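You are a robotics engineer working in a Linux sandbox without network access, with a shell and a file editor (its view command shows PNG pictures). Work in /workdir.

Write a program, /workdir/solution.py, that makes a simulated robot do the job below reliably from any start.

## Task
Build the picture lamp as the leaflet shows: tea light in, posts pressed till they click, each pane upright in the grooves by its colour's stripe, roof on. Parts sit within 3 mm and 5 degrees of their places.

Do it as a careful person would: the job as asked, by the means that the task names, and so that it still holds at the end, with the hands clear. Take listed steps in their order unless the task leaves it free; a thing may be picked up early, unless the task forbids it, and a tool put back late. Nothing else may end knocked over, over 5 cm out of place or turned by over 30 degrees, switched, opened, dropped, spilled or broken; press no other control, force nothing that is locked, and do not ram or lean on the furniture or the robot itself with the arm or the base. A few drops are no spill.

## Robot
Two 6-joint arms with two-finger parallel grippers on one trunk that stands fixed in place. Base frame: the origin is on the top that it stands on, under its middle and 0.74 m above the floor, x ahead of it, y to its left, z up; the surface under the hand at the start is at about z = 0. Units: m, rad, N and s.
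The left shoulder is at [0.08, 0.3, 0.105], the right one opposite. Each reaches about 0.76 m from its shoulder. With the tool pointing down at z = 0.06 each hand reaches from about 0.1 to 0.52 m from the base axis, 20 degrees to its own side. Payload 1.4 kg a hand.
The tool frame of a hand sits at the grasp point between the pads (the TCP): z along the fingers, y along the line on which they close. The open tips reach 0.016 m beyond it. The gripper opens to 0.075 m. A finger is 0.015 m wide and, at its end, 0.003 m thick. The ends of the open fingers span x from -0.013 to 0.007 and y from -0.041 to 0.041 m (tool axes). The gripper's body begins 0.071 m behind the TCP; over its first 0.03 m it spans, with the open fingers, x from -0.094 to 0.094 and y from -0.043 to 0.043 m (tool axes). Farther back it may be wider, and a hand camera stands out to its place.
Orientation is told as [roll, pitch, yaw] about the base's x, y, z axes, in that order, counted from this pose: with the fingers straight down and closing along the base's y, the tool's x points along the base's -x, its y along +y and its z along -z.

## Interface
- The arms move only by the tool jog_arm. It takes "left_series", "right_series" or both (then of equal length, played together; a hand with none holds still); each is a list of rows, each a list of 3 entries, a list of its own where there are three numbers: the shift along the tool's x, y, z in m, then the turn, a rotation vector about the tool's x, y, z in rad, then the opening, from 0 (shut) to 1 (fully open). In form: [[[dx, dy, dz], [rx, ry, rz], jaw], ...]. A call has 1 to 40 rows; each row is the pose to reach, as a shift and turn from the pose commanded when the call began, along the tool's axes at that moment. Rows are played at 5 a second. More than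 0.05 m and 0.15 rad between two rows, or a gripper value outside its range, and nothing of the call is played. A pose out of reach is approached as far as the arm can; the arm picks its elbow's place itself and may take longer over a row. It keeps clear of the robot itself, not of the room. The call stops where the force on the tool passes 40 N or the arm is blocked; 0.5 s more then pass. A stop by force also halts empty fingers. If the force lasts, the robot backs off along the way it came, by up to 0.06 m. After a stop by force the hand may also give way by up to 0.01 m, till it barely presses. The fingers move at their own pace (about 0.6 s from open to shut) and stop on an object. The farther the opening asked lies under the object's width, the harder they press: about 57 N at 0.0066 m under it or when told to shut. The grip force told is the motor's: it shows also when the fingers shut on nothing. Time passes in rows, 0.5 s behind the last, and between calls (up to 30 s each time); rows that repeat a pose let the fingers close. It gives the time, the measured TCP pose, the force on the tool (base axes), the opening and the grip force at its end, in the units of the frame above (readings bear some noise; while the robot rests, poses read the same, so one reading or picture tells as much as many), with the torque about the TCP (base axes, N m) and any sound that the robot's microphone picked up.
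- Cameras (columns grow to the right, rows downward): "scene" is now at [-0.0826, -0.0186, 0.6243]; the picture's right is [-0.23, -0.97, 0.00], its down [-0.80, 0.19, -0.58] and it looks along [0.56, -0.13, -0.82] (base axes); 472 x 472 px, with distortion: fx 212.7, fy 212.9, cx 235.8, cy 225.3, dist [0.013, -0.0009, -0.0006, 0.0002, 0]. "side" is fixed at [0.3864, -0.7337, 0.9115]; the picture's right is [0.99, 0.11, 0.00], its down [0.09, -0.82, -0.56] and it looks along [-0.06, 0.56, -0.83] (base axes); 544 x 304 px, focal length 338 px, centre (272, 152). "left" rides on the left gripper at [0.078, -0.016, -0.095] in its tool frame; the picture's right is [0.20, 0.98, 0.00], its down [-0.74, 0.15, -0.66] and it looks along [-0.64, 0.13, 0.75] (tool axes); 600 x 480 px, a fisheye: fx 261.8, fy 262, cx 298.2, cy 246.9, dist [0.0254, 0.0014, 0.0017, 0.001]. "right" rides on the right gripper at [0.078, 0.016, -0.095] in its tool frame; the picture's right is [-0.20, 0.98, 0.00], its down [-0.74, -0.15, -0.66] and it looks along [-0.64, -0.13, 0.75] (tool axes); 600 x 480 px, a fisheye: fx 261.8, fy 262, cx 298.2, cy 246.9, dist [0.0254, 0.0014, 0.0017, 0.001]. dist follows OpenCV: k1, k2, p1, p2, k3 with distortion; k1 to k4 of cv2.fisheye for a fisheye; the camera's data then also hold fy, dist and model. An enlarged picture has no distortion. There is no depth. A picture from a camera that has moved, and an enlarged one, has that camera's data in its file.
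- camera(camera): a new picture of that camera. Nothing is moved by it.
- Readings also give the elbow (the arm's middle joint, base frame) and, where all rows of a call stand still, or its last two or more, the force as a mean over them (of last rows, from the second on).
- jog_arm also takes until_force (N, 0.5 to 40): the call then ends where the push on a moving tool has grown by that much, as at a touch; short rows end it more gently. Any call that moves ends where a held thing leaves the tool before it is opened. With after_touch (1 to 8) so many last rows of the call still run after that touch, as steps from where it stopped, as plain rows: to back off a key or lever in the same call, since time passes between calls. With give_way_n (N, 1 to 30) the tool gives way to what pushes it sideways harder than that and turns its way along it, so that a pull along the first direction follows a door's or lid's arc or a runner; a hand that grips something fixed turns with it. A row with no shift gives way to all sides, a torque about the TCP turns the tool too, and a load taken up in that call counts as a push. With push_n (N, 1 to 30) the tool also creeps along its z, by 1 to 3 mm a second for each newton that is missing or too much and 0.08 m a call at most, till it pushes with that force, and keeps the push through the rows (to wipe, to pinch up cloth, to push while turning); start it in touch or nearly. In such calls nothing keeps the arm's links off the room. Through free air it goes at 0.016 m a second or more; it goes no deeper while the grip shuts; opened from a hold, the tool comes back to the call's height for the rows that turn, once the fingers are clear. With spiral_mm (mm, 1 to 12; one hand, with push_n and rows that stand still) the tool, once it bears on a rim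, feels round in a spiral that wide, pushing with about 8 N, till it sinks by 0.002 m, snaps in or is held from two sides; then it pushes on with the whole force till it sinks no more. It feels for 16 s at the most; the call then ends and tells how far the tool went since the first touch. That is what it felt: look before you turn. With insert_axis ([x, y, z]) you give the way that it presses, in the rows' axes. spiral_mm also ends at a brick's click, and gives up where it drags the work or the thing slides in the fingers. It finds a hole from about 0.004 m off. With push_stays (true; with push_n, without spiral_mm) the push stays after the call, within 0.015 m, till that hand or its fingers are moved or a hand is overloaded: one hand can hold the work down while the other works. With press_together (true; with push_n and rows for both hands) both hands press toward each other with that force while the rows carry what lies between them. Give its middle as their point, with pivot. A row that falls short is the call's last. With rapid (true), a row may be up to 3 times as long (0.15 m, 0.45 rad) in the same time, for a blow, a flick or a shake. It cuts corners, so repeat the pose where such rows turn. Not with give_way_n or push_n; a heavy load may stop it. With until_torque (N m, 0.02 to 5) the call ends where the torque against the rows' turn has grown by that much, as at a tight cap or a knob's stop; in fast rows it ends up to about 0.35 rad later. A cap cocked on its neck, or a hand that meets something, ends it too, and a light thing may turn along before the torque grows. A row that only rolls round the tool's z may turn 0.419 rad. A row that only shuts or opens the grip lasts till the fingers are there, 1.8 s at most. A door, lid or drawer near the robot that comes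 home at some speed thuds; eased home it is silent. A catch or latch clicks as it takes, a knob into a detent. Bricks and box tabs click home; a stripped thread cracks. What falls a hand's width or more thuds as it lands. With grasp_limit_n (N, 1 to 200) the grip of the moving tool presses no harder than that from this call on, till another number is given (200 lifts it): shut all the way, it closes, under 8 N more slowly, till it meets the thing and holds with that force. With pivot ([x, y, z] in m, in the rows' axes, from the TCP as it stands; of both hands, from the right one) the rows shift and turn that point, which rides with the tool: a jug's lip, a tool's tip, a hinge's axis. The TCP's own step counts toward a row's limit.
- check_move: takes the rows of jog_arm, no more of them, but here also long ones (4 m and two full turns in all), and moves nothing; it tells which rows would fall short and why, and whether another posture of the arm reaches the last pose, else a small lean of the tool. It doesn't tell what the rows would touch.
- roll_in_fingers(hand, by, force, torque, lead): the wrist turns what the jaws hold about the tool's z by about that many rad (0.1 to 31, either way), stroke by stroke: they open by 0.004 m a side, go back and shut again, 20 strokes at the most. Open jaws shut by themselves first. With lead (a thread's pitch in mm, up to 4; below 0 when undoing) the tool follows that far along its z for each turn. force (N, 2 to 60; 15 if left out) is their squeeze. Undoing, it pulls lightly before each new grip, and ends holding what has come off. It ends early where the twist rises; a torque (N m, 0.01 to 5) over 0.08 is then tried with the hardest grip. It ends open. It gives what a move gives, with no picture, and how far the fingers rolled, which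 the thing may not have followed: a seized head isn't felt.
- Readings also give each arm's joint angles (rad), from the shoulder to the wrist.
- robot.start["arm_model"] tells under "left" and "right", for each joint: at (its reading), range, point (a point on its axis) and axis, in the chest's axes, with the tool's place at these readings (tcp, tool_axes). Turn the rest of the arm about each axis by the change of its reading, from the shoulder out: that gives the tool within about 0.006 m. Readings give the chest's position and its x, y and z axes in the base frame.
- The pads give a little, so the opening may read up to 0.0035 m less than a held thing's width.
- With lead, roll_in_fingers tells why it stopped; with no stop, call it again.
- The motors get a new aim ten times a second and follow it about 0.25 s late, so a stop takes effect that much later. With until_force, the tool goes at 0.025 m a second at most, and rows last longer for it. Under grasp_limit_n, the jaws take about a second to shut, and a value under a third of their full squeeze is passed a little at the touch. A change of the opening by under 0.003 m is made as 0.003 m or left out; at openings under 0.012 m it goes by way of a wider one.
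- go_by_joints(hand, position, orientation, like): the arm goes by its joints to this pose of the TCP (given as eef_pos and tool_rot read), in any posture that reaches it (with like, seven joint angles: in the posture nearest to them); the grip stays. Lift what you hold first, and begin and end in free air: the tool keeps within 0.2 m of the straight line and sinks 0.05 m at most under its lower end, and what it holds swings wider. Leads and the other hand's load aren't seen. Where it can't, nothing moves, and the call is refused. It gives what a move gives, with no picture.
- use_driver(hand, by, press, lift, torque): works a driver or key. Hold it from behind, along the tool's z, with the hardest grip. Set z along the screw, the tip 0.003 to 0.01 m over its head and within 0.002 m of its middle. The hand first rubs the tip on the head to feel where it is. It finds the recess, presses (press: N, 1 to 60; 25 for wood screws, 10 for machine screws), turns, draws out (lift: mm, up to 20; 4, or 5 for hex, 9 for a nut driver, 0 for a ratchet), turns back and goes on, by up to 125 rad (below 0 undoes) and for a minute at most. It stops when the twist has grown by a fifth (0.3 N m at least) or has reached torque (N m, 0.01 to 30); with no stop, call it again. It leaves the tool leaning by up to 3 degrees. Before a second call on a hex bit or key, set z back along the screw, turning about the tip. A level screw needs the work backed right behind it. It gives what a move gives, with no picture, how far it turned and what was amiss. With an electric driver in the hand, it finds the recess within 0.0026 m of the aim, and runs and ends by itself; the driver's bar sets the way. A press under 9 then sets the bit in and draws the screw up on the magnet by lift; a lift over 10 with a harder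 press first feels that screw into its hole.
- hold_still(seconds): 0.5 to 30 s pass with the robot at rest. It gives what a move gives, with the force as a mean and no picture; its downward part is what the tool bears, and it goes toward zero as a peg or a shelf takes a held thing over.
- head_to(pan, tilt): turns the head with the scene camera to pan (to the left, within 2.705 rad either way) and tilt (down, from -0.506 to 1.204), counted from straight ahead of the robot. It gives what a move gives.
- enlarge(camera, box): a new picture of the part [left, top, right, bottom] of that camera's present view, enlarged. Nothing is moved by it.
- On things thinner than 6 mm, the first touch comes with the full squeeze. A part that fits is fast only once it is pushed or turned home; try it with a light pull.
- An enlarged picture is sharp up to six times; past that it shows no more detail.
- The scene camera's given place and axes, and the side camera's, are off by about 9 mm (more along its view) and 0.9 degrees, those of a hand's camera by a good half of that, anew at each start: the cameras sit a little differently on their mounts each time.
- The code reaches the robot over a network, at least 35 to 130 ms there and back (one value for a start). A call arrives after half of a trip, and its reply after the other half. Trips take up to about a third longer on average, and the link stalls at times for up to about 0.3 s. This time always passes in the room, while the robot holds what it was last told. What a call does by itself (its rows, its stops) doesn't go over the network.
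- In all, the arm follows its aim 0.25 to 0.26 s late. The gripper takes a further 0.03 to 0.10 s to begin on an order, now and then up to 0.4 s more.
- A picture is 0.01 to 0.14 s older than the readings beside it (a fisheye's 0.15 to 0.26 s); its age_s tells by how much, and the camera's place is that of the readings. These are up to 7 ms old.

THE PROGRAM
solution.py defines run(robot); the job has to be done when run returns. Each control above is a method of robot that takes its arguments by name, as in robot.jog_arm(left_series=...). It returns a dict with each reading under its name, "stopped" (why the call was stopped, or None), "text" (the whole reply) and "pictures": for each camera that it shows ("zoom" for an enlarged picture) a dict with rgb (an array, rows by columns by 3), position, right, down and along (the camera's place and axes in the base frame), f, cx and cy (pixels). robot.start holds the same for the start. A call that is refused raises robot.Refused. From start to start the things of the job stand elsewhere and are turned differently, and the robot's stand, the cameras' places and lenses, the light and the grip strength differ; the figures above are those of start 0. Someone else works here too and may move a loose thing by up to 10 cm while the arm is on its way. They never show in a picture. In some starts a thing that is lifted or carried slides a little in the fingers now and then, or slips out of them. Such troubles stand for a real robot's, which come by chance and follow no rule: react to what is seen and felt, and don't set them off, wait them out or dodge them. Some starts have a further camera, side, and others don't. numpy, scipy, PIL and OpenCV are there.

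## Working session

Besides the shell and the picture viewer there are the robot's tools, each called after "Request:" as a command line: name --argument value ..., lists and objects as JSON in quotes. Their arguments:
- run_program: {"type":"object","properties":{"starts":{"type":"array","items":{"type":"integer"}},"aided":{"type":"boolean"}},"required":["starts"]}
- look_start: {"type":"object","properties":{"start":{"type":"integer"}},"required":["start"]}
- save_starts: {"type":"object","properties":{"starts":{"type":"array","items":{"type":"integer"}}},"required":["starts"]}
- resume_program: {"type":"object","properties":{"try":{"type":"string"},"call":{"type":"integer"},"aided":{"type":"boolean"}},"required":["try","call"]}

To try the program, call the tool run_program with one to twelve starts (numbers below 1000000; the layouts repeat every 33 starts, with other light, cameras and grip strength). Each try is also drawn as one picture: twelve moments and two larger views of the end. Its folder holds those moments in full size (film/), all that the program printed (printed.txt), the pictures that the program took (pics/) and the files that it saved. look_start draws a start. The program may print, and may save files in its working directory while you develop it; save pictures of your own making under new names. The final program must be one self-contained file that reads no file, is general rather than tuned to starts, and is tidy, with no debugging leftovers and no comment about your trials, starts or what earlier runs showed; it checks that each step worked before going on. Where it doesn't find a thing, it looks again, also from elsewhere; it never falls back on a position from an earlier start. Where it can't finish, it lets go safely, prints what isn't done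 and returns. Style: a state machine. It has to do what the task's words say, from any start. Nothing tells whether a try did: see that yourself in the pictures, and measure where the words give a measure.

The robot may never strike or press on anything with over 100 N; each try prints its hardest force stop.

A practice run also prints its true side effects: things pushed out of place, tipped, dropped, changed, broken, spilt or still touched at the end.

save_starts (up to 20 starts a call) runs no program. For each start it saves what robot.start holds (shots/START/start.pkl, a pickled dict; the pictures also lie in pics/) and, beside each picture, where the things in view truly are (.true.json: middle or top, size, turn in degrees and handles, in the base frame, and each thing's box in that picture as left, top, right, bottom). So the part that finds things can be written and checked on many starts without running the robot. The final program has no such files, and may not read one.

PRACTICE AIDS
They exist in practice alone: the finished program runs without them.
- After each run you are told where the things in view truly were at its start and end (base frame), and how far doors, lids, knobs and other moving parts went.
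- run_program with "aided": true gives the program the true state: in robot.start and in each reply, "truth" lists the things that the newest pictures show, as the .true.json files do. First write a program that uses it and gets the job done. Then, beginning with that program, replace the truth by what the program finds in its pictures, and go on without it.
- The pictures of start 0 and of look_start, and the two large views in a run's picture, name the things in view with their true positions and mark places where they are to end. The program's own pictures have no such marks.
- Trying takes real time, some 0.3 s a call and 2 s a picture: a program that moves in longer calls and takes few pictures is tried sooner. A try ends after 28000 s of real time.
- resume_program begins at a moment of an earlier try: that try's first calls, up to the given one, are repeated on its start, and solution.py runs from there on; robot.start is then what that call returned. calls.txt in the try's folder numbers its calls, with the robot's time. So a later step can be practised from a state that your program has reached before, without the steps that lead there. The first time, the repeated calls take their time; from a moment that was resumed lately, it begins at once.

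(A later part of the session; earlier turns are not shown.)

Request:
run_program --starts '[198,199,200,201,202,203,206,209,216,219,227,228]'

```text
start 198: the program ran to its end; ended at 594 s after 576 calls; force stops 0; side effects: none; picture: runs/035_start198/film.png
truly, at the start (base frame, m): picture lamp base middle [0.309, -0.168, 0.013], turned -65.0 degrees; electric tea light middle [0.244, -0.367, 0.018], turned 19.0 degrees; red picture pane middle [0.505, -0.401, 0.054], turned -81.0 degrees; blue picture pane middle [0.425, -0.414, 0.054], turned -81.0 degrees; green picture pane middle [0.549, -0.394, 0.054], turned -81.0 degrees; yellow picture pane middle [0.466, -0.407, 0.054], turned -81.0 degrees; picture lamp roof middle [0.277, 0.114, 0.028], turned -81.0 degrees; corner post middle [0.115, 0.044, 0.06], turned -52.0 degrees; corner post middle [0.142, 0.008, 0.06], turned -52.0 degrees; corner post middle [0.17, -0.027, 0.06], turned -52.0 degrees; corner post middle [0.197, -0.063, 0.06], turned -52.0 degrees; mug middle [0.22, 0.548, 0.048], turned 93.0 degrees; pane holder middle [0.486, -0.404, 0.012], turned -81.0 degrees; post holder middle [0.156, -0.01, 0.015], turned -52.0 degrees; picture lamp leaflet middle [0.64, -0.06, 0.133], turned -44.0 degrees
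truly, at the end (base frame, m): picture lamp base middle [0.307, -0.171, 0.013], turned -84.0 degrees; electric tea light middle [0.307, -0.172, 0.037], turned 49.0 degrees; red picture pane middle [0.259, -0.175, 0.068], turned 96.0 degrees; blue picture pane middle [0.312, -0.218, 0.068], turned 7.0 degrees; green picture pane middle [0.355, -0.166, 0.068], turned 96.0 degrees; yellow picture pane middle [0.302, -0.123, 0.068], turned 6.0 degrees; picture lamp roof middle [0.307, -0.17, 0.138], turned -174.0 degrees; corner post middle [0.264, -0.224, 0.064], turned -174.0 degrees; corner post middle [0.254, -0.128, 0.064], turned -84.0 degrees; corner post middle [0.36, -0.213, 0.064], turned -84.0 degrees; corner post middle [0.349, -0.118, 0.064], turned -82.0 degrees
The lamp is built.

start 199: the program ran to its end; ended at 625 s after 577 calls; force stops 0; side effects: none; picture: runs/035_start199/film.png
truly, at the start (base frame, m): picture lamp base middle [0.358, 0.041, 0.013], turned 138.0 degrees; electric tea light middle [0.097, 0.115, 0.018], turned 156.0 degrees; red picture pane middle [0.238, -0.123, 0.054], turned -145.0 degrees; blue picture pane middle [0.192, -0.056, 0.054], turned -145.0 degrees; green picture pane middle [0.264, -0.16, 0.054], turned -145.0 degrees; yellow picture pane middle [0.216, -0.091, 0.054], turned -145.0 degrees; picture lamp roof middle [0.505, 0.203, 0.028], turned -172.0 degrees; corner post middle [0.382, 0.416, 0.06], turned -108.0 degrees; corner post middle [0.368, 0.373, 0.06], turned -108.0 degrees; corner post middle [0.354, 0.331, 0.06], turned -108.0 degrees; corner post middle [0.341, 0.288, 0.06], turned -108.0 degrees; post holder middle [0.361, 0.352, 0.015], turned -108.0 degrees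; pane holder middle [0.227, -0.107, 0.012], turned -145.0 degrees; picture lamp leaflet middle [0.558, -0.173, 0.133], turned -133.0 degrees; snake plant middle [0.176, -0.595, 0.25], turned -112.0 degrees
truly, at the end (base frame, m): picture lamp base middle [0.357, 0.04, 0.013], turned 117.0 degrees; electric tea light middle [0.357, 0.04, 0.037], turned 80.0 degrees; red picture pane middle [0.4, 0.062, 0.068], turned -63.0 degrees; blue picture pane middle [0.335, 0.083, 0.068], turned -153.0 degrees; green picture pane middle [0.314, 0.019, 0.068], turned -63.0 degrees; yellow picture pane middle [0.379, -0.003, 0.068], turned -153.0 degrees; picture lamp roof middle [0.358, 0.04, 0.138], turned 117.0 degrees; corner post middle [0.293, 0.061, 0.064], turned -153.0 degrees; corner post middle [0.378, 0.105, 0.064], turned -153.0 degrees; corner post middle [0.336, -0.024, 0.064], turned -153.0 degrees; post holder middle [0.361, 0.352, 0.015], turned -108.0 degrees; picture lamp leaflet middle [0.558, -0.173, 0.133], turned -133.0 degrees
The lamp is built.

start 200: the program ran to its end; ended at 624 s after 578 calls; force stops 0; side effects: none; picture: runs/035_start200/film.png
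truly, at the start (base frame, m): picture lamp base middle [0.394, 0.323, 0.013], turned 164.0 degrees; electric tea light middle [0.142, 0.273, 0.018], turned 175.0 degrees; red picture pane middle [0.326, 0.082, 0.054], turned -96.0 degrees; blue picture pane middle [0.245, 0.091, 0.054], turned -96.0 degrees; green picture pane middle [0.371, 0.077, 0.054], turned -96.0 degrees; yellow picture pane middle [0.287, 0.086, 0.054], turned -96.0 degrees; picture lamp roof middle [0.461, 0.645, 0.028], turned -67.0 degrees; corner post middle [0.319, 0.682, 0.06], turned -131.0 degrees; corner post middle [0.289, 0.648, 0.06], turned -131.0 degrees; corner post middle [0.26, 0.614, 0.06], turned -131.0 degrees; corner post middle [0.23, 0.58, 0.06], turned -131.0 degrees; snake plant middle [0.598, -0.282, 0.25], turned -74.0 degrees; picture lamp leaflet middle [0.645, 0.313, 0.133], turned -94.0 degrees; pane holder middle [0.307, 0.084, 0.012], turned -96.0 degrees; post holder middle [0.275, 0.631, 0.015], turned -131.0 degrees
truly, at the end (base frame, m): picture lamp base middle [0.39, 0.321, 0.013], turned 141.0 degrees; electric tea light middle [0.39, 0.32, 0.037], turned -112.0 degrees; red picture pane middle [0.419, 0.358, 0.068], turned -38.0 degrees; blue picture pane middle [0.352, 0.351, 0.068], turned 51.0 degrees; green picture pane middle [0.36, 0.283, 0.068], turned -38.0 degrees; yellow picture pane middle [0.427, 0.29, 0.068], turned 51.0 degrees; picture lamp roof middle [0.39, 0.32, 0.138], turned -129.0 degrees; corner post middle [0.322, 0.313, 0.064], turned 142.0 degrees; corner post middle [0.457, 0.328, 0.064], turned 141.0 degrees; corner post middle [0.397, 0.253, 0.064], turned 141.0 degrees; corner post middle [0.382, 0.388, 0.064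], turned 141.0 degrees
The lamp is built.

start 201: the program ran to its end; ended at 623 s after 580 calls; force stops 0; side effects: none; picture: runs/035_start201/film.png
truly, at the start (base frame, m): picture lamp base middle [0.424, 0.086, 0.013], turned 106.0 degrees; electric tea light middle [0.186, 0.066, 0.018], turned -37.0 degrees; red picture pane middle [0.444, -0.237, 0.054], turned -121.0 degrees; blue picture pane middle [0.374, -0.194, 0.054], turned -121.0 degrees; green picture pane middle [0.482, -0.26, 0.054], turned -121.0 degrees; yellow picture pane middle [0.41, -0.216, 0.054], turned -121.0 degrees; picture lamp roof middle [0.435, 0.322, 0.028], turned -7.0 degrees; corner post middle [0.223, 0.358, 0.06], turned -71.0 degrees; corner post middle [0.238, 0.315, 0.06], turned -71.0 degrees; corner post middle [0.253, 0.273, 0.06], turned -71.0 degrees; corner post middle [0.268, 0.23, 0.06], turned -71.0 degrees; pane holder middle [0.427, -0.226, 0.012], turned -121.0 degrees; post holder middle [0.246, 0.294, 0.015], turned -71.0 degrees; picture lamp leaflet middle [0.679, 0.146, 0.133], turned -82.0 degrees; snake plant middle [0.75, -0.493, 0.25], turned -64.0 degrees
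truly, at the end (base frame, m): picture lamp base middle [0.439, 0.074, 0.013], turned 124.0 degrees; electric tea light middle [0.44, 0.074, 0.037], turned 6.0 degrees; red picture pane middle [0.479, 0.101, 0.068], turned -57.0 degrees; blue picture pane middle [0.413, 0.115, 0.068], turned -146.0 degrees; green picture pane middle [0.399, 0.048, 0.068], turned -57.0 degrees; yellow picture pane middle [0.466, 0.035, 0.068], turned -146.0 degrees; picture lamp roof middle [0.439, 0.075, 0.138], turned -56.0 degrees; corner post middle [0.373, 0.088, 0.064], turned -146.0 degrees; corner post middle [0.426, 0.008, 0.064], turned -146.0 degrees; corner post middle [0.506, 0.061, 0.064], turned -146.0 degrees; corner post middle [0.453, 0.141, 0.064], turned -56.0 degrees; post holder middle [0.246, 0.294, 0.015], turned -71.0 degrees
The lamp is built.

start 202: the program ran to its end; ended at 626 s after 641 calls; force stops 0; side effects: none; picture: runs/035_start202/film.png
truly, at the start (base frame, m): picture lamp base middle [0.478, -0.013, 0.013], turned 19.0 degrees; electric tea light middle [0.284, -0.081, 0.018], turned 170.0 degrees; red picture pane middle [0.236, -0.197, 0.054], turned -109.0 degrees; blue picture pane middle [0.158, -0.171, 0.054], turned -109.0 degrees; green picture pane middle [0.278, -0.211, 0.054], turned -109.0 degrees; yellow picture pane middle [0.198, -0.184, 0.054], turned -109.0 degrees; picture lamp roof middle [0.413, 0.2, 0.028], turned -177.0 degrees; corner post middle [0.243, 0.209, 0.06], turned -111.0 degrees; corner post middle [0.227, 0.167, 0.06], turned -111.0 degrees; corner post middle [0.211, 0.125, 0.06], turned -111.0 degrees; corner post middle [0.195, 0.082, 0.06], turned -111.0 degrees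; pane holder middle [0.217, -0.191, 0.012], turned -109.0 degrees; post holder middle [0.219, 0.146, 0.015], turned -111.0 degrees; picture lamp leaflet middle [0.708, -0.009, 0.133], turned -96.0 degrees; snake plant middle [0.622, -0.668, 0.25], turned -76.0 degrees; mug middle [0.774, 0.543, 0.048], turned 44.0 degrees
truly, at the end (base frame, m): picture lamp base middle [0.485, -0.02, 0.013], turned 39.0 degrees; electric tea light middle [0.485, -0.02, 0.037], turned -142.0 degrees; red picture pane middle [0.515, -0.058, 0.068], turned -142.0 degrees; blue picture pane middle [0.522, 0.009, 0.068], turned -52.0 degrees; green picture pane middle [0.455, 0.018, 0.068], turned -142.0 degrees; yellow picture pane middle [0.447, -0.051, 0.068], turned -51.0 degrees; picture lamp roof middle [0.485, -0.02, 0.138], turned 128.0 degrees; corner post middle [0.477, -0.087, 0.064], turned -142.0 degrees; corner post middle [0.492, 0.047, 0.064], turned -140.0 degrees; corner post middle [0.552, -0.028, 0.064], turned -141.0 degrees; corner post middle [0.417, -0.012, 0.064], turned -142.0 degrees
The lamp is built.

start 203: the program ran to its end; ended at 537 s after 556 calls; force stops 0; side effects: none; picture: runs/035_start203/film.png
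truly, at the start (base frame, m): picture lamp base middle [0.251, 0.16, 0.013], turned 22.0 degrees; electric tea light middle [0.065, 0.122, 0.018], turned -166.0 degrees; red picture pane middle [0.22, -0.17, 0.054], turned -124.0 degrees; blue picture pane middle [0.153, -0.125, 0.054], turned -124.0 degrees; green picture pane middle [0.257, -0.195, 0.054], turned -124.0 degrees; yellow picture pane middle [0.187, -0.148, 0.054], turned -124.0 degrees; picture lamp roof middle [0.496, 0.136, 0.028], turned -139.0 degrees; corner post middle [0.498, 0.345, 0.06], turned -136.0 degrees; corner post middle [0.465, 0.314, 0.06], turned -136.0 degrees; corner post middle [0.433, 0.283, 0.06], turned -136.0 degrees; corner post middle [0.4, 0.252, 0.06], turned -136.0 degrees; snake plant middle [0.026, -0.611, 0.25], turned -121.0 degrees; pane holder middle [0.204, -0.159, 0.012], turned -124.0 degrees; post holder middle [0.449, 0.299, 0.015], turned -136.0 degrees; picture lamp leaflet middle [0.513, -0.175, 0.133], turned -142.0 degrees
truly, at the end (base frame, m): picture lamp base middle [0.251, 0.16, 0.013], turned 22.0 degrees; electric tea light middle [0.252, 0.16, 0.037], turned -143.0 degrees; red picture pane middle [0.27, 0.115, 0.068], turned 22.0 degrees; blue picture pane middle [0.295, 0.178, 0.068], turned -68.0 degrees; green picture pane middle [0.233, 0.204, 0.068], turned 22.0 degrees; yellow picture pane middle [0.207, 0.142, 0.068], turned -68.0 degrees; picture lamp roof middle [0.252, 0.16, 0.138], turned -158.0 degrees; corner post middle [0.225, 0.097, 0.064], turned 112.0 degrees; corner post middle [0.189, 0.186, 0.064], turned 113.0 degrees; corner post middle [0.278, 0.222, 0.064], turned -70.0 degrees; corner post middle [0.314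, 0.133, 0.064], turned -159.0 degrees; picture lamp leaflet middle [0.513, -0.175, 0.133], turned -142.0 degrees; post holder middle [0.45, 0.299, 0.015], turned -136.0 degrees
The lamp is built.

start 206: the program ran to its end; ended at 425 s after 450 calls; force stops 0; side effects: none; picture: runs/035_start206/film.png
truly, at the start (base frame, m): picture lamp base middle [0.462, -0.121, 0.013], turned 166.0 degrees; electric tea light middle [0.208, -0.071, 0.018], turned 149.0 degrees; red picture pane middle [0.232, -0.323, 0.054], turned -84.0 degrees; blue picture pane middle [0.151, -0.331, 0.054], turned -84.0 degrees; green picture pane middle [0.276, -0.319, 0.054], turned -84.0 degrees; yellow picture pane middle [0.193, -0.327, 0.054], turned -84.0 degrees; picture lamp roof middle [0.499, 0.156, 0.028], turned 6.0 degrees; corner post middle [0.219, 0.225, 0.06], turned -92.0 degrees; corner post middle [0.217, 0.18, 0.06], turned -92.0 degrees; corner post middle [0.215, 0.135, 0.06], turned -92.0 degrees; corner post middle [0.214, 0.09, 0.06], turned -92.0 degrees; pane holder middle [0.212, -0.325, 0.012], turned -84.0 degrees; post holder middle [0.216, 0.157, 0.015], turned -92.0 degrees; picture lamp leaflet middle [0.688, -0.107, 0.133], turned -95.0 degrees; snake plant middle [0.629, -0.655, 0.25], turned -75.0 degrees; mug middle [0.76, 0.558, 0.048], turned 45.0 degrees
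truly, at the end (base frame, m): picture lamp base middle [0.462, -0.121, 0.013], turned 166.0 degrees; electric tea light middle [0.462, -0.121, 0.037], turned 109.0 degrees; red picture pane middle [0.474, -0.074, 0.068], turned -14.0 degrees; blue picture pane middle [0.151, -0.331, 0.054], turned -84.0 degrees; green picture pane middle [0.451, -0.167, 0.068], turned -14.0 degrees; yellow picture pane middle [0.193, -0.327, 0.054], turned -84.0 degrees; picture lamp roof middle [0.499, 0.156, 0.028], turned 6.0 degrees; corner post middle [0.404, -0.155, 0.064], turned 166.0 degrees; corner post middle [0.521, -0.086, 0.064], turned 168.0 degrees; corner post middle [0.497, -0.179, 0.064], turned 166.0 degrees; corner post middle [0.428, -0.062, 0.064], turned -102.0 degrees
DEV c398 no arm can bring the yellow pane to its place
DEV c408 no arm can bring the yellow pane to its place
DEV c415 no arm can bring the yellow pane to its place
DEV c422 no arm can bring the yellow pane to its place
DEV c429 no arm can bring the yellow pane to its place
DEV c436 no arm can bring the yellow pane to its place
DEV c443 no arm can bring the yellow pane to its place
DEV c450 no arm can bring the yellow pane to its place
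Not done: yellow pane, blue pane, roof; no arm can bring the yellow pane to its place.

start 209: the program ran to its end; ended at 586 s after 573 calls; force stops 0; side effects: none; picture: runs/035_start209/film.png
truly, at the start (base frame, m): picture lamp base middle [0.263, 0.136, 0.013], turned 110.0 degrees; electric tea light middle [0.158, -0.01, 0.018], turned 126.0 degrees; red picture pane middle [0.296, -0.149, 0.054], turned -146.0 degrees; blue picture pane middle [0.25, -0.082, 0.054], turned -146.0 degrees; green picture pane middle [0.321, -0.186, 0.054], turned -146.0 degrees; yellow picture pane middle [0.273, -0.116, 0.054], turned -146.0 degrees; picture lamp roof middle [0.563, 0.235, 0.028], turned 179.0 degrees; corner post middle [0.404, 0.446, 0.06], turned -110.0 degrees; corner post middle [0.389, 0.403, 0.06], turned -110.0 degrees; corner post middle [0.374, 0.361, 0.06], turned -110.0 degrees; corner post middle [0.358, 0.319, 0.06], turned -110.0 degrees; post holder middle [0.381, 0.382, 0.015], turned -110.0 degrees; pane holder middle [0.285, -0.132, 0.012], turned -146.0 degrees; picture lamp leaflet middle [0.559, -0.149, 0.133], turned -130.0 degrees; snake plant middle [0.2, -0.611, 0.25], turned -111.0 degrees
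truly, at the end (base frame, m): picture lamp base middle [0.268, 0.138, 0.013], turned 126.0 degrees; electric tea light middle [0.267, 0.138, 0.037], turned -167.0 degrees; red picture pane middle [0.307, 0.166, 0.068], turned -55.0 degrees; blue picture pane middle [0.24, 0.177, 0.068], turned -144.0 degrees; green picture pane middle [0.229, 0.11, 0.068], turned -54.0 degrees; yellow picture pane middle [0.297, 0.1, 0.068], turned -144.0 degrees; picture lamp roof middle [0.269, 0.138, 0.138], turned 126.0 degrees; corner post middle [0.279, 0.205, 0.064], turned -144.0 degrees; corner post middle [0.201, 0.149, 0.064], turned -144.0 degrees; corner post middle [0.258, 0.071, 0.064], turned -144.0 degrees; corner post middle [0.335, 0.128, 0.064], turned -144.0 degrees
The lamp is built.

start 216: the program ran to its end; ended at 614 s after 599 calls; force stops 0; side effects: none; picture: runs/035_start216/film.png
truly, at the start (base frame, m): picture lamp base middle [0.22, -0.166, 0.013], turned 70.0 degrees; electric tea light middle [0.296, -0.326, 0.018], turned 23.0 degrees; red picture pane middle [0.472, -0.385, 0.054], turned -51.0 degrees; blue picture pane middle [0.409, -0.437, 0.054], turned -51.0 degrees; green picture pane middle [0.506, -0.357, 0.054], turned -51.0 degrees; yellow picture pane middle [0.441, -0.41, 0.054], turned -51.0 degrees; picture lamp roof middle [0.361, 0.049, 0.028], turned 24.0 degrees; corner post middle [0.162, 0.125, 0.06], turned -84.0 degrees; corner post middle [0.167, 0.08, 0.06], turned -84.0 degrees; corner post middle [0.171, 0.035, 0.06], turned -84.0 degrees; corner post middle [0.175, -0.01, 0.06], turned -84.0 degrees; mug middle [0.683, 0.468, 0.048], turned 54.0 degrees; pane holder middle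 [0.456, -0.398, 0.012], turned -51.0 degrees; post holder middle [0.169, 0.057, 0.015], turned -84.0 degrees
truly, at the end (base frame, m): picture lamp base middle [0.219, -0.169, 0.013], turned 91.0 degrees; electric tea light middle [0.218, -0.17, 0.037], turned 97.0 degrees; red picture pane middle [0.267, -0.169, 0.068], turned 90.0 degrees; blue picture pane middle [0.218, -0.121, 0.068], turned 1.0 degrees; green picture pane middle [0.17, -0.169, 0.068], turned 90.0 degrees; yellow picture pane middle [0.22, -0.216, 0.068], turned 0.0 degrees; picture lamp roof middle [0.219, -0.169, 0.138], turned 0.0 degrees; corner post middle [0.267, -0.217, 0.064], turned -179.0 degrees; corner post middle [0.17, -0.121, 0.064], turned -89.0 degrees; corner post middle [0.266, -0.121, 0.064], turned 0.0 degrees; corner post middle [0.171, -0.217, 0.064], turned -89.0 degrees
The lamp is built.

start 219: the program ran to its end; ended at 589 s after 572 calls; force stops 0; side effects: none; picture: runs/035_start219/film.png
truly, at the start (base frame, m): picture lamp base middle [0.375, -0.004, 0.013], turned -34.0 degrees; electric tea light middle [0.232, 0.084, 0.018], turned 83.0 degrees; red picture pane middle [0.177, -0.035, 0.054], turned -138.0 degrees; blue picture pane middle [0.123, 0.026, 0.054], turned -138.0 degrees; green picture pane middle [0.206, -0.068, 0.054], turned -138.0 degrees; yellow picture pane middle [0.151, -0.005, 0.054], turned -138.0 degrees; picture lamp roof middle [0.608, 0.162, 0.028], turned -1.0 degrees; corner post middle [0.444, 0.245, 0.06], turned -136.0 degrees; corner post middle [0.412, 0.213, 0.06], turned -136.0 degrees; corner post middle [0.38, 0.182, 0.06], turned -136.0 degrees; corner post middle [0.348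, 0.15, 0.06], turned -136.0 degrees; post holder middle [0.396, 0.198, 0.015], turned -136.0 degrees; picture lamp leaflet middle [0.577, -0.17, 0.133], turned -137.0 degrees; pane holder middle [0.164, -0.02, 0.012], turned -138.0 degrees; snake plant middle [0.115, -0.587, 0.25], turned -117.0 degrees
truly, at the end (base frame, m): picture lamp base middle [0.373, 0.0, 0.013], turned -52.0 degrees; electric tea light middle [0.372, 0.0, 0.037], turned 70.0 degrees; red picture pane middle [0.335, -0.03, 0.068], turned -51.0 degrees; blue picture pane middle [0.403, -0.038, 0.068], turned -141.0 degrees; green picture pane middle [0.41, 0.03, 0.068], turned -51.0 degrees; yellow picture pane middle [0.343, 0.037, 0.068], turned -141.0 degrees; picture lamp roof middle [0.373, 0.0, 0.138], turned -52.0 degrees; corner post middle [0.38, 0.067, 0.064], turned -142.0 degrees; corner post middle [0.305, 0.008, 0.064], turned -143.0 degrees; corner post middle [0.44, -0.008, 0.064], turned -143.0 degrees; corner post middle [0.365, -0.068, 0.064], turned -143.0 degrees; post holder middle [0.396, 0.197, 0.015], turned -136.0 degrees
The lamp is built.

start 227: the program ran to its end; ended at 515 s after 491 calls; force stops 0; side effects: none; picture: runs/035_start227/film.png
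truly, at the start (base frame, m): picture lamp base middle [0.411, -0.137, 0.013], turned 66.0 degrees; electric tea light middle [0.236, -0.06, 0.018], turned 50.0 degrees; red picture pane middle [0.273, -0.33, 0.054], turned -96.0 degrees; blue picture pane middle [0.192, -0.321, 0.054], turned -96.0 degrees; green picture pane middle [0.317, -0.335, 0.054], turned -96.0 degrees; yellow picture pane middle [0.234, -0.326, 0.054], turned -96.0 degrees; picture lamp roof middle [0.339, 0.095, 0.028], turned -116.0 degrees; corner post middle [0.168, 0.137, 0.06], turned -99.0 degrees; corner post middle [0.161, 0.092, 0.06], turned -99.0 degrees; corner post middle [0.154, 0.048, 0.06], turned -99.0 degrees; corner post middle [0.148, 0.003, 0.06], turned -99.0 degrees; pane holder middle [0.253, -0.328, 0.012], turned -96.0 degrees; picture lamp leaflet middle [0.642, -0.067, 0.133], turned -95.0 degrees; post holder middle [0.158, 0.07, 0.015], turned -99.0 degrees; mug middle [0.731, 0.492, 0.048], turned 47.0 degrees
truly, at the end (base frame, m): picture lamp base middle [0.411, -0.137, 0.013], turned 66.0 degrees; electric tea light middle [0.411, -0.137, 0.037], turned 22.0 degrees; red picture pane middle [0.455, -0.157, 0.068], turned 66.0 degrees; blue picture pane middle [0.191, -0.321, 0.054], turned -97.0 degrees; green picture pane middle [0.368, -0.118, 0.068], turned 66.0 degrees; yellow picture pane middle [0.234, -0.325, 0.054], turned -97.0 degrees; picture lamp roof middle [0.339, 0.095, 0.028], turned -116.0 degrees; corner post middle [0.475, -0.113, 0.064], turned -115.0 degrees; corner post middle [0.387, -0.074, 0.064], turned -114.0 degrees; corner post middle [0.435, -0.201, 0.064], turned 156.0 degrees; corner post middle [0.348, -0.161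, 0.064], turned -115.0 degrees; pane holder middle [0.253, -0.327, 0.012], turned -97.0 degrees
DEV c417 there is no free way for the left arm
DEV c422 there is no free way for the left arm
DEV c427 there is no free way for the left arm
DEV c432 there is no free way for the left arm
DEV c437 there is no free way for the left arm
DEV c442 there is no free way for the left arm
DEV c447 there is no free way for the left arm
DEV c452 there is no free way for the left arm
Not done: blue pane, yellow pane, roof; there is no free way for the left arm.

start 228: the program ran to its end; ended at 580 s after 566 calls; force stops 0; side effects: none; picture: runs/035_start228/film.png
truly, at the start (base frame, m): picture lamp base middle [0.366, -0.257, 0.013], turned 33.0 degrees; electric tea light middle [0.153, -0.263, 0.018], turned 157.0 degrees; red picture pane middle [0.326, -0.513, 0.054], turned -94.0 degrees; blue picture pane middle [0.245, -0.508, 0.054], turned -94.0 degrees; green picture pane middle [0.371, -0.516, 0.054], turned -94.0 degrees; yellow picture pane middle [0.287, -0.511, 0.054], turned -94.0 degrees; picture lamp roof middle [0.491, 0.03, 0.028], turned 72.0 degrees; corner post middle [0.211, 0.088, 0.06], turned -54.0 degrees; corner post middle [0.237, 0.052, 0.06], turned -54.0 degrees; corner post middle [0.264, 0.015, 0.06], turned -54.0 degrees; corner post middle [0.29, -0.021, 0.06], turned -54.0 degrees; pane holder middle [0.307, -0.512, 0.012], turned -94.0 degrees; post holder middle [0.25, 0.033, 0.015], turned -54.0 degrees; mug middle [0.706, 0.402, 0.048], turned 54.0 degrees
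truly, at the end (base frame, m): picture lamp base middle [0.362, -0.259, 0.013], turned 52.0 degrees; electric tea light middle [0.362, -0.258, 0.037], turned -172.0 degrees; red picture pane middle [0.4, -0.289, 0.068], turned 52.0 degrees; blue picture pane middle [0.392, -0.221, 0.068], turned -38.0 degrees; green picture pane middle [0.324, -0.229, 0.068], turned 52.0 degrees; yellow picture pane middle [0.333, -0.296, 0.068], turned -37.0 degrees; picture lamp roof middle [0.362, -0.258, 0.138], turned 53.0 degrees; corner post middle [0.295, -0.267, 0.064], turned -38.0 degrees; corner post middle [0.371, -0.326, 0.064], turned -38.0 degrees; corner post middle [0.354, -0.192, 0.064], turned -36.0 degrees; corner post middle [0.43, -0.25, 0.064], turned -36.0 degrees
The lamp is built.
```

```bash
cd /workdir && mkdir -p bak/src035 && cp src/*.py bak/src035/ && wc -l src/*.py && cat src/i_plans.py
```

```text
   167 src/a_geometry.py
   152 src/b_shapes.py
   116 src/c_parts.py
   301 src/d_vision.py
    75 src/e_survey.py
   111 src/f_room.py
   189 src/g_arm.py
   111 src/h_world.py
   272 src/i_plans.py
   166 src/j_bench.py
   418 src/l_job.py
  2078 total
# ---------------------------------------------------------------- choosing arm and grasp

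TURNS, TURN_LEFT_OVER = np.radians(np.arange(-49, 50, 7)), np.radians(25)


def grip(tilt, height, along=0.0, yaw=0.0):
    """The tool's pose in a part's frame: from above, tilted by some degrees with the camera on the lower side."""
    return pose(R=rz(np.radians(yaw))) @ pose(np.array([along, 0, height]) * MM, ry(-np.radians(tilt)) @ DOWN)


def backed(T, distance):
    """The tool drawn back from a grasp, halfway between its own axis and straight up."""
    return shifted(T, unit(UP - T[:3, 2]) * distance)


def turned(T, angle):
    return T @ pose(R=rz(angle))


def with_play(angle):
    """How far a post has to be turned for the lamp to follow by an angle."""
    return angle + np.copysign(0.06, angle)


@dataclasses.dataclass(eq=False)
class Kind:
    """How a kind of part is handled; lengths in mm.

    A part with a chamfered foot goes in upright and is wiggled on its way down. Any other goes in tilted, with
    its lowest corner where it has room. It is wiggled toward that corner and then set upright, which finds a
    tight fit from farther off than its play. Places in the opening are told as how far aside and how far
    toward the camera they lie.
    """
    grips: list     # tool poses in the part's frame, each with a cost
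    turns: int      # in how many ways round it fits alike
    width: float    # the jaws on it
    opening: float  # the jaws round it
    squeeze: float  # N
    lift: float     # how far it rises to come free
    entry: float    # how far above its seat it meets the lamp
    slot: float     # how far above its place it meets its holder
    corner: tuple   # the corner that goes in first
    tilt: float     # rad
    inset: tuple    # where it is lowered
    aim: float      # how well it has to be lined up with that place
    dip: float      # how deep the corner goes there
    wiggle: list    # the places that it is then sent to, each with how much deeper
    bite: float     # how deep the part is when it is set upright

    def ways(self, T):
        return [turned(T, 2 * np.pi * k / self.turns) for k in range(self.turns)]


LIGHT_KIND = Kind(
    grips=[(grip(tilt, 8 + np.hypot(16, 7.3) * np.cos(np.radians(abs(tilt) - 25)), -1 - tilt / 6), abs(tilt - 10) / 40)
           for tilt in (10, 20, 0, 30, 38, 45, -10, -20)],
    turns=18, width=38, opening=60, squeeze=5, lift=30, entry=RING_TOP - DECK, slot=0, corner=(0, 0),
    tilt=0, inset=(0, 0), aim=1, dip=1.5, bite=5,
    wiggle=[(2, 0, 0), (0, 2, 0.3), (-2, 0, 0.6), (0, -2, 0.9), (2, 0, 1.2), (0, 2, 1.5), (-1.5, 0, 1.8), (0, 0, 2)])
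POST_KIND = Kind(
    grips=[(grip(tilt, 94), abs(tilt - 25) / 40 + (tilt > 45)) for tilt in (10, 20, 30, 37, 44, 51, 58, 0, -10)],
    turns=4, width=16, opening=36, squeeze=200, lift=40, entry=PEG, slot=15, corner=(0, 0),
    tilt=0, inset=(0, 0.5), aim=0.7, dip=2, bite=6,
    wiggle=[(2, 0, 0), (0, 2, 0.3), (-2, 0, 0.6), (0, -2, 0.9), (2, 0, 1.2), (0, 2, 1.5), (-1.5, 0, 1.8), (0, 0, 2)])
PANE_KIND = Kind(
    grips=[(grip(tilt, height, along), max(abs(tilt - 30) / 50, (tilt - 39) / 9) + abs(height - 80) / 80 + abs(along) / 60)
           for tilt, height, along in [(10, 80, -10), (20, 80, 0), (30, 80, 0), (40, 80, 0), (50, 88, 0), (58, 91, 0),
                                       (20, 64, 0), (30, 64, 0), (40, 64, 0), (20, 50, 0), (45, 89, -18),
                                       (55, 90, -18), (0, 64, 18), (-15, 64, 18)]],
    turns=2, width=PANE_THICK, opening=22, squeeze=200, lift=30, entry=POST_LENGTH - PEG, slot=19,
    corner=(0, PANE_HALF), tilt=0.11, inset=(0, -1.8), aim=1.2, dip=3, bite=12,
    wiggle=[(0, 0, 0), (1, 1.5, 0), (-1, 2.5, 0.3), (0.6, 3.2, 0.8), (0, 3.2, 1.6), (0, 3, 2.5)])
ROOF_KIND = Kind(
    grips=[(grip(tilt, 54, -2, yaw), abs(tilt - 30) / 40 + abs(yaw) / 200)
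           for tilt in (10, 20, 30, 40, 50) for yaw in (0, -22, 22, 45)],
    turns=4, width=2 * KNOB_RADIUS, opening=44, squeeze=200, lift=30, entry=ROOF_SEAT, slot=0,
    corner=(SKIRT_HALF, SKIRT_HALF), tilt=0.1, inset=(3, 3), aim=1.5, dip=4, bite=7,
    wiggle=[(1, 1, 0), (-1.5, 0, 0), (0, -1.5, 0.3), (-2, -2, 0.6), (-2, -2, 1)])


@dataclasses.dataclass(eq=False)
class Step:
    """A part that the lamp needs: its seat in the lamp's frame, and the group that has it."""
    name: str
    kind: Kind
    shape: Shape
    seat: np.ndarray
    source: Group
    done: bool = False

    def stock(self):
        """The parts that would do, by name, with their poses in the source's frame."""
        if self.source.T is None:
            return {}
        if self.source.shape is self.shape:
            return {None: np.eye(4)}
        return {name: T for name, (shape, T) in self.source.parts.items() if shape is self.shape}


def undone(steps):
    return [step for step in steps if not step.done]


@dataclasses.dataclass(eq=False)
class Plan:
    """Which arm takes which part of the source with which grip, and to which seat in the target.

    name, slot: what the part is called in the source and in the target.
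    turn: the way round that the part is taken. mirror: on which side of the seat the arm's shoulder is.
    """
    cost: float
    step: Step = None
    arm: Arm = None
    name: object = None
    turn: np.ndarray = None
    grip: np.ndarray = None
    seat: np.ndarray = None
    mirror: float = 1.0
    source: Group = None
    target: Group = None
    slot: object = None

    @property
    def entry(self):
        return self.step.kind.slot if self.target is self.step.source else self.step.kind.entry

    def point(self, place):
        """A place in the opening, in the seat's frame."""
        return np.array([-place[1], self.mirror * place[0], 0.0]) * MM

    def place(self, offset):
        """The place in the opening that lies so many mm along the seat's axes."""
        return np.array([self.mirror * offset[1], -offset[0]])

    @property
    def corner(self):
        return self.point(self.step.kind.corner)

    def poised(self, height, place=(0, 0), tilt=0.0):
        """The part's pose in the lamp's frame, with its leading corner so high over a place."""
        return self.seat @ pose(self.corner + self.point(place) + UP * height * MM,
                                rot(np.cross(UP, unit(self.corner)) * tilt)) @ pose(-self.corner)


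def stance_cost(chain, poses, room, hand):
    """How awkward some tool poses are: zero with the joints and the hand well clear, infinite if impossible."""
    angles = [chain.joints(T) for T in poses]
    spare = min(slack(q) for q in angles)
    if spare < 0.02:
        return np.inf
    clear = min(room.spare(chain.side, T, hand) for T in poses)
    if clear < 1 * MM:
        return np.inf
    twisted, stretched = 0.2 * angles[0][4] ** 2 + 0.05 * angles[0][5] ** 2, max(0, 1.0 - angles[0][2])
    return 2 * max(0, 1 - spare / 0.2) ** 2 + 2 * max(0, 1 - clear / 0.008) ** 2 + twisted + stretched


def pick_cost(kind, chain, tool, room):
    poses = [tool, shifted(tool, UP * kind.lift * MM * 0.7)] + [chain.eased(backed(tool, way), 0.2) for way in (0.03, 0.06)]
    return stance_cost(chain, poses, room, hand_balls(chain.side, kind.opening))


def place_cost(plan, lamp, room):
    kind, chain, entry = plan.step.kind, plan.arm.chain, plan.entry
    poses = [lamp @ plan.poised(height, kind.inset, tilt) @ plan.grip for height, tilt in
             ((0, 0), (entry - kind.bite, 0), (entry - kind.bite, kind.tilt), (entry + 10, kind.tilt))]
    return stance_cost(chain, poses + [backed(poses[0], 0.04)], room, hand_balls(chain.side, kind.opening))


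def cheapest(plans):
    return min(plans, key=lambda plan: plan.cost, default=Plan(np.inf))


def seated(plan, seat, target, room):
    """The plan, with the best way round to set its part into a seat of a target at some pose."""
    shoulder = apply(inv(target), SHOULDER[plan.arm.side])
    options = [dataclasses.replace(plan, seat=T, mirror=np.copysign(1, apply(inv(T), shoulder)[1]))
               for T in plan.step.kind.ways(seat)]
    return cheapest(dataclasses.replace(way, cost=plan.cost + place_cost(way, target, room)) for way in options)


class Planner:
    """Weighs the ways to do the steps, for the bench as it stands; failures counts what has gone wrong before."""

    def __init__(self, bench, failures):
        self.bench, self.failures = bench, failures
        self.rooms = {arm: bench.room(arm) for arm in bench.arms}
        self.pick = functools.cache(self.pick)

    def choices(self, step, grips):
        """The arms and grips for a step, the cheapest first."""
        return sorted((Plan(cost + 0.3 * (arm is not self.bench.out) + self.failures[step.name, arm, id(G)]
                            + 0.3 * self.failures[step.name, arm], step, arm, grip=G, source=step.source,
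                            target=self.bench.lamp, slot=step.name)
                       for arm in self.bench.arms for G, cost in grips), key=lambda plan: plan.cost)

    def room(self, arm, lamp, present=()):
        """The room with the lamp at some pose, and the parts of some steps counted as in it."""
        group = self.bench.lamp
        parts = [(group.shape, np.eye(4)), *group.parts.values(), *((step.shape, step.seat) for step in present)]
        return self.bench.room(arm, group, [(shape, lamp @ T) for shape, T in parts])

    def pick(self, step, arm, grip_bytes):
        """The best way to take a part for a step with some grip."""
        kind, G = step.kind, np.frombuffer(grip_bytes).reshape(4, 4)
        return cheapest(Plan(pick_cost(kind, arm.chain, step.source.T @ T @ turn @ G, self.rooms[arm]), name=name, turn=turn)
                        for name, T in step.stock().items() for turn in kind.ways(np.eye(4)))

    def plan(self, step, lamp, present=()):
        """The best plan for a step, with the lamp at some pose."""
        kind, best = step.kind, Plan(np.inf)
        rooms = {arm: self.room(arm, lamp, present) for arm in self.bench.arms}
        for plan in self.choices(step, kind.grips):
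            if plan.cost < best.cost:
                pick = self.pick(step, plan.arm, plan.grip.tobytes())
                plan.cost, plan.name, plan.turn = plan.cost + pick.cost, pick.name, pick.turn
                if plan.cost < best.cost:
                    best = cheapest([best, seated(plan, step.seat, lamp, rooms[plan.arm])])
        return best

    def turning(self, posts, start, end):
        """How to take hold of a post to turn the lamp between two angles, counted from how it stands."""
        bench, best, end = self.bench, Plan(np.inf), start + with_play(end - start)
        around = Room(bench.bodies(bench.lamp))
        for angle in np.linspace(start, end, 12)[1:]:
            rim = apply(turned(bench.lamp.T, angle), square(70, DECK / 2))
            if around.clearance(np.column_stack([rim, np.zeros(4)])) < 4 * MM:
                return best
        stances = [turned(bench.lamp.T, angle) for angle in np.linspace(start, end, 4)]
        rooms = {arm: [self.room(arm, T) for T in stances] for arm in bench.arms}
        for plan in (plan for step in posts for plan in self.choices(step, POST_KIND.grips[1:5])):
            for seat in POST_KIND.ways(plan.step.seat):
                worst = 0.0
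                for T, room in zip(stances, rooms[plan.arm]):
                    if plan.cost + worst < best.cost:
                        worst = max(worst, pick_cost(POST_KIND, plan.arm.chain, T @ seat @ plan.grip, room))
                best = cheapest([best, dataclasses.replace(plan, cost=plan.cost + worst, seat=seat)])
        return best

    def arrange(self, posts, pairs, now):
        """By how much to turn the lamp now, and which panes to set then.

        The wrist cannot hold a pane upright that faces the arm squarely. So one facing pair of panes may go in
        with the lamp turned any way, and the other pair with the lamp back near the way it stood.
        now: how far the lamp is turned from that way.
        """
        lamp, pairs = self.bench.lamp.T, sorted(pairs, key=len)
        panes, toll = pairs[0] + pairs[1], 1 + self.failures["turn"]

        @functools.cache
        def cost(pair, turn):
            costs = [self.plan(step, turned(lamp, turn - now), panes).cost for step in pairs[pair]]
            return sum(max(each, each ** 2) for each in costs)

        @functools.cache
        def effort(start, end):
            return 0 if start == end else toll + abs(end - start) / 2 + self.turning(posts, start - now, end - now).cost

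        if cost(0, now) + cost(1, now) < 0.8 * len(panes) and abs(now) < TURN_LEFT_OVER:
            return 0.0, panes
        turns = [now, *TURNS] if len(pairs[1]) == 2 else [now]
        options = sorted((cost(pair, first) + cost(1 - pair, last) + toll * (first != now) + toll * (last != first),
                          pair, first, last)
                         for pair in ((0, 1) if len(pairs[0]) == 2 else (0,))
                         for first in (turns if pairs[0] else [now]) for last in turns if abs(last) < TURN_LEFT_OVER)
        best = np.inf, 0.0, panes
        for least, pair, first, last in options:
            if least < best[0]:
                total = cost(pair, first) + cost(1 - pair, last) + effort(now, first) + effort(first, last)
                if total < best[0]:
                    best = (total, first - now, pairs[pair]) if pairs[pair] else (total, last - now, pairs[1])
        return best[1:]
```

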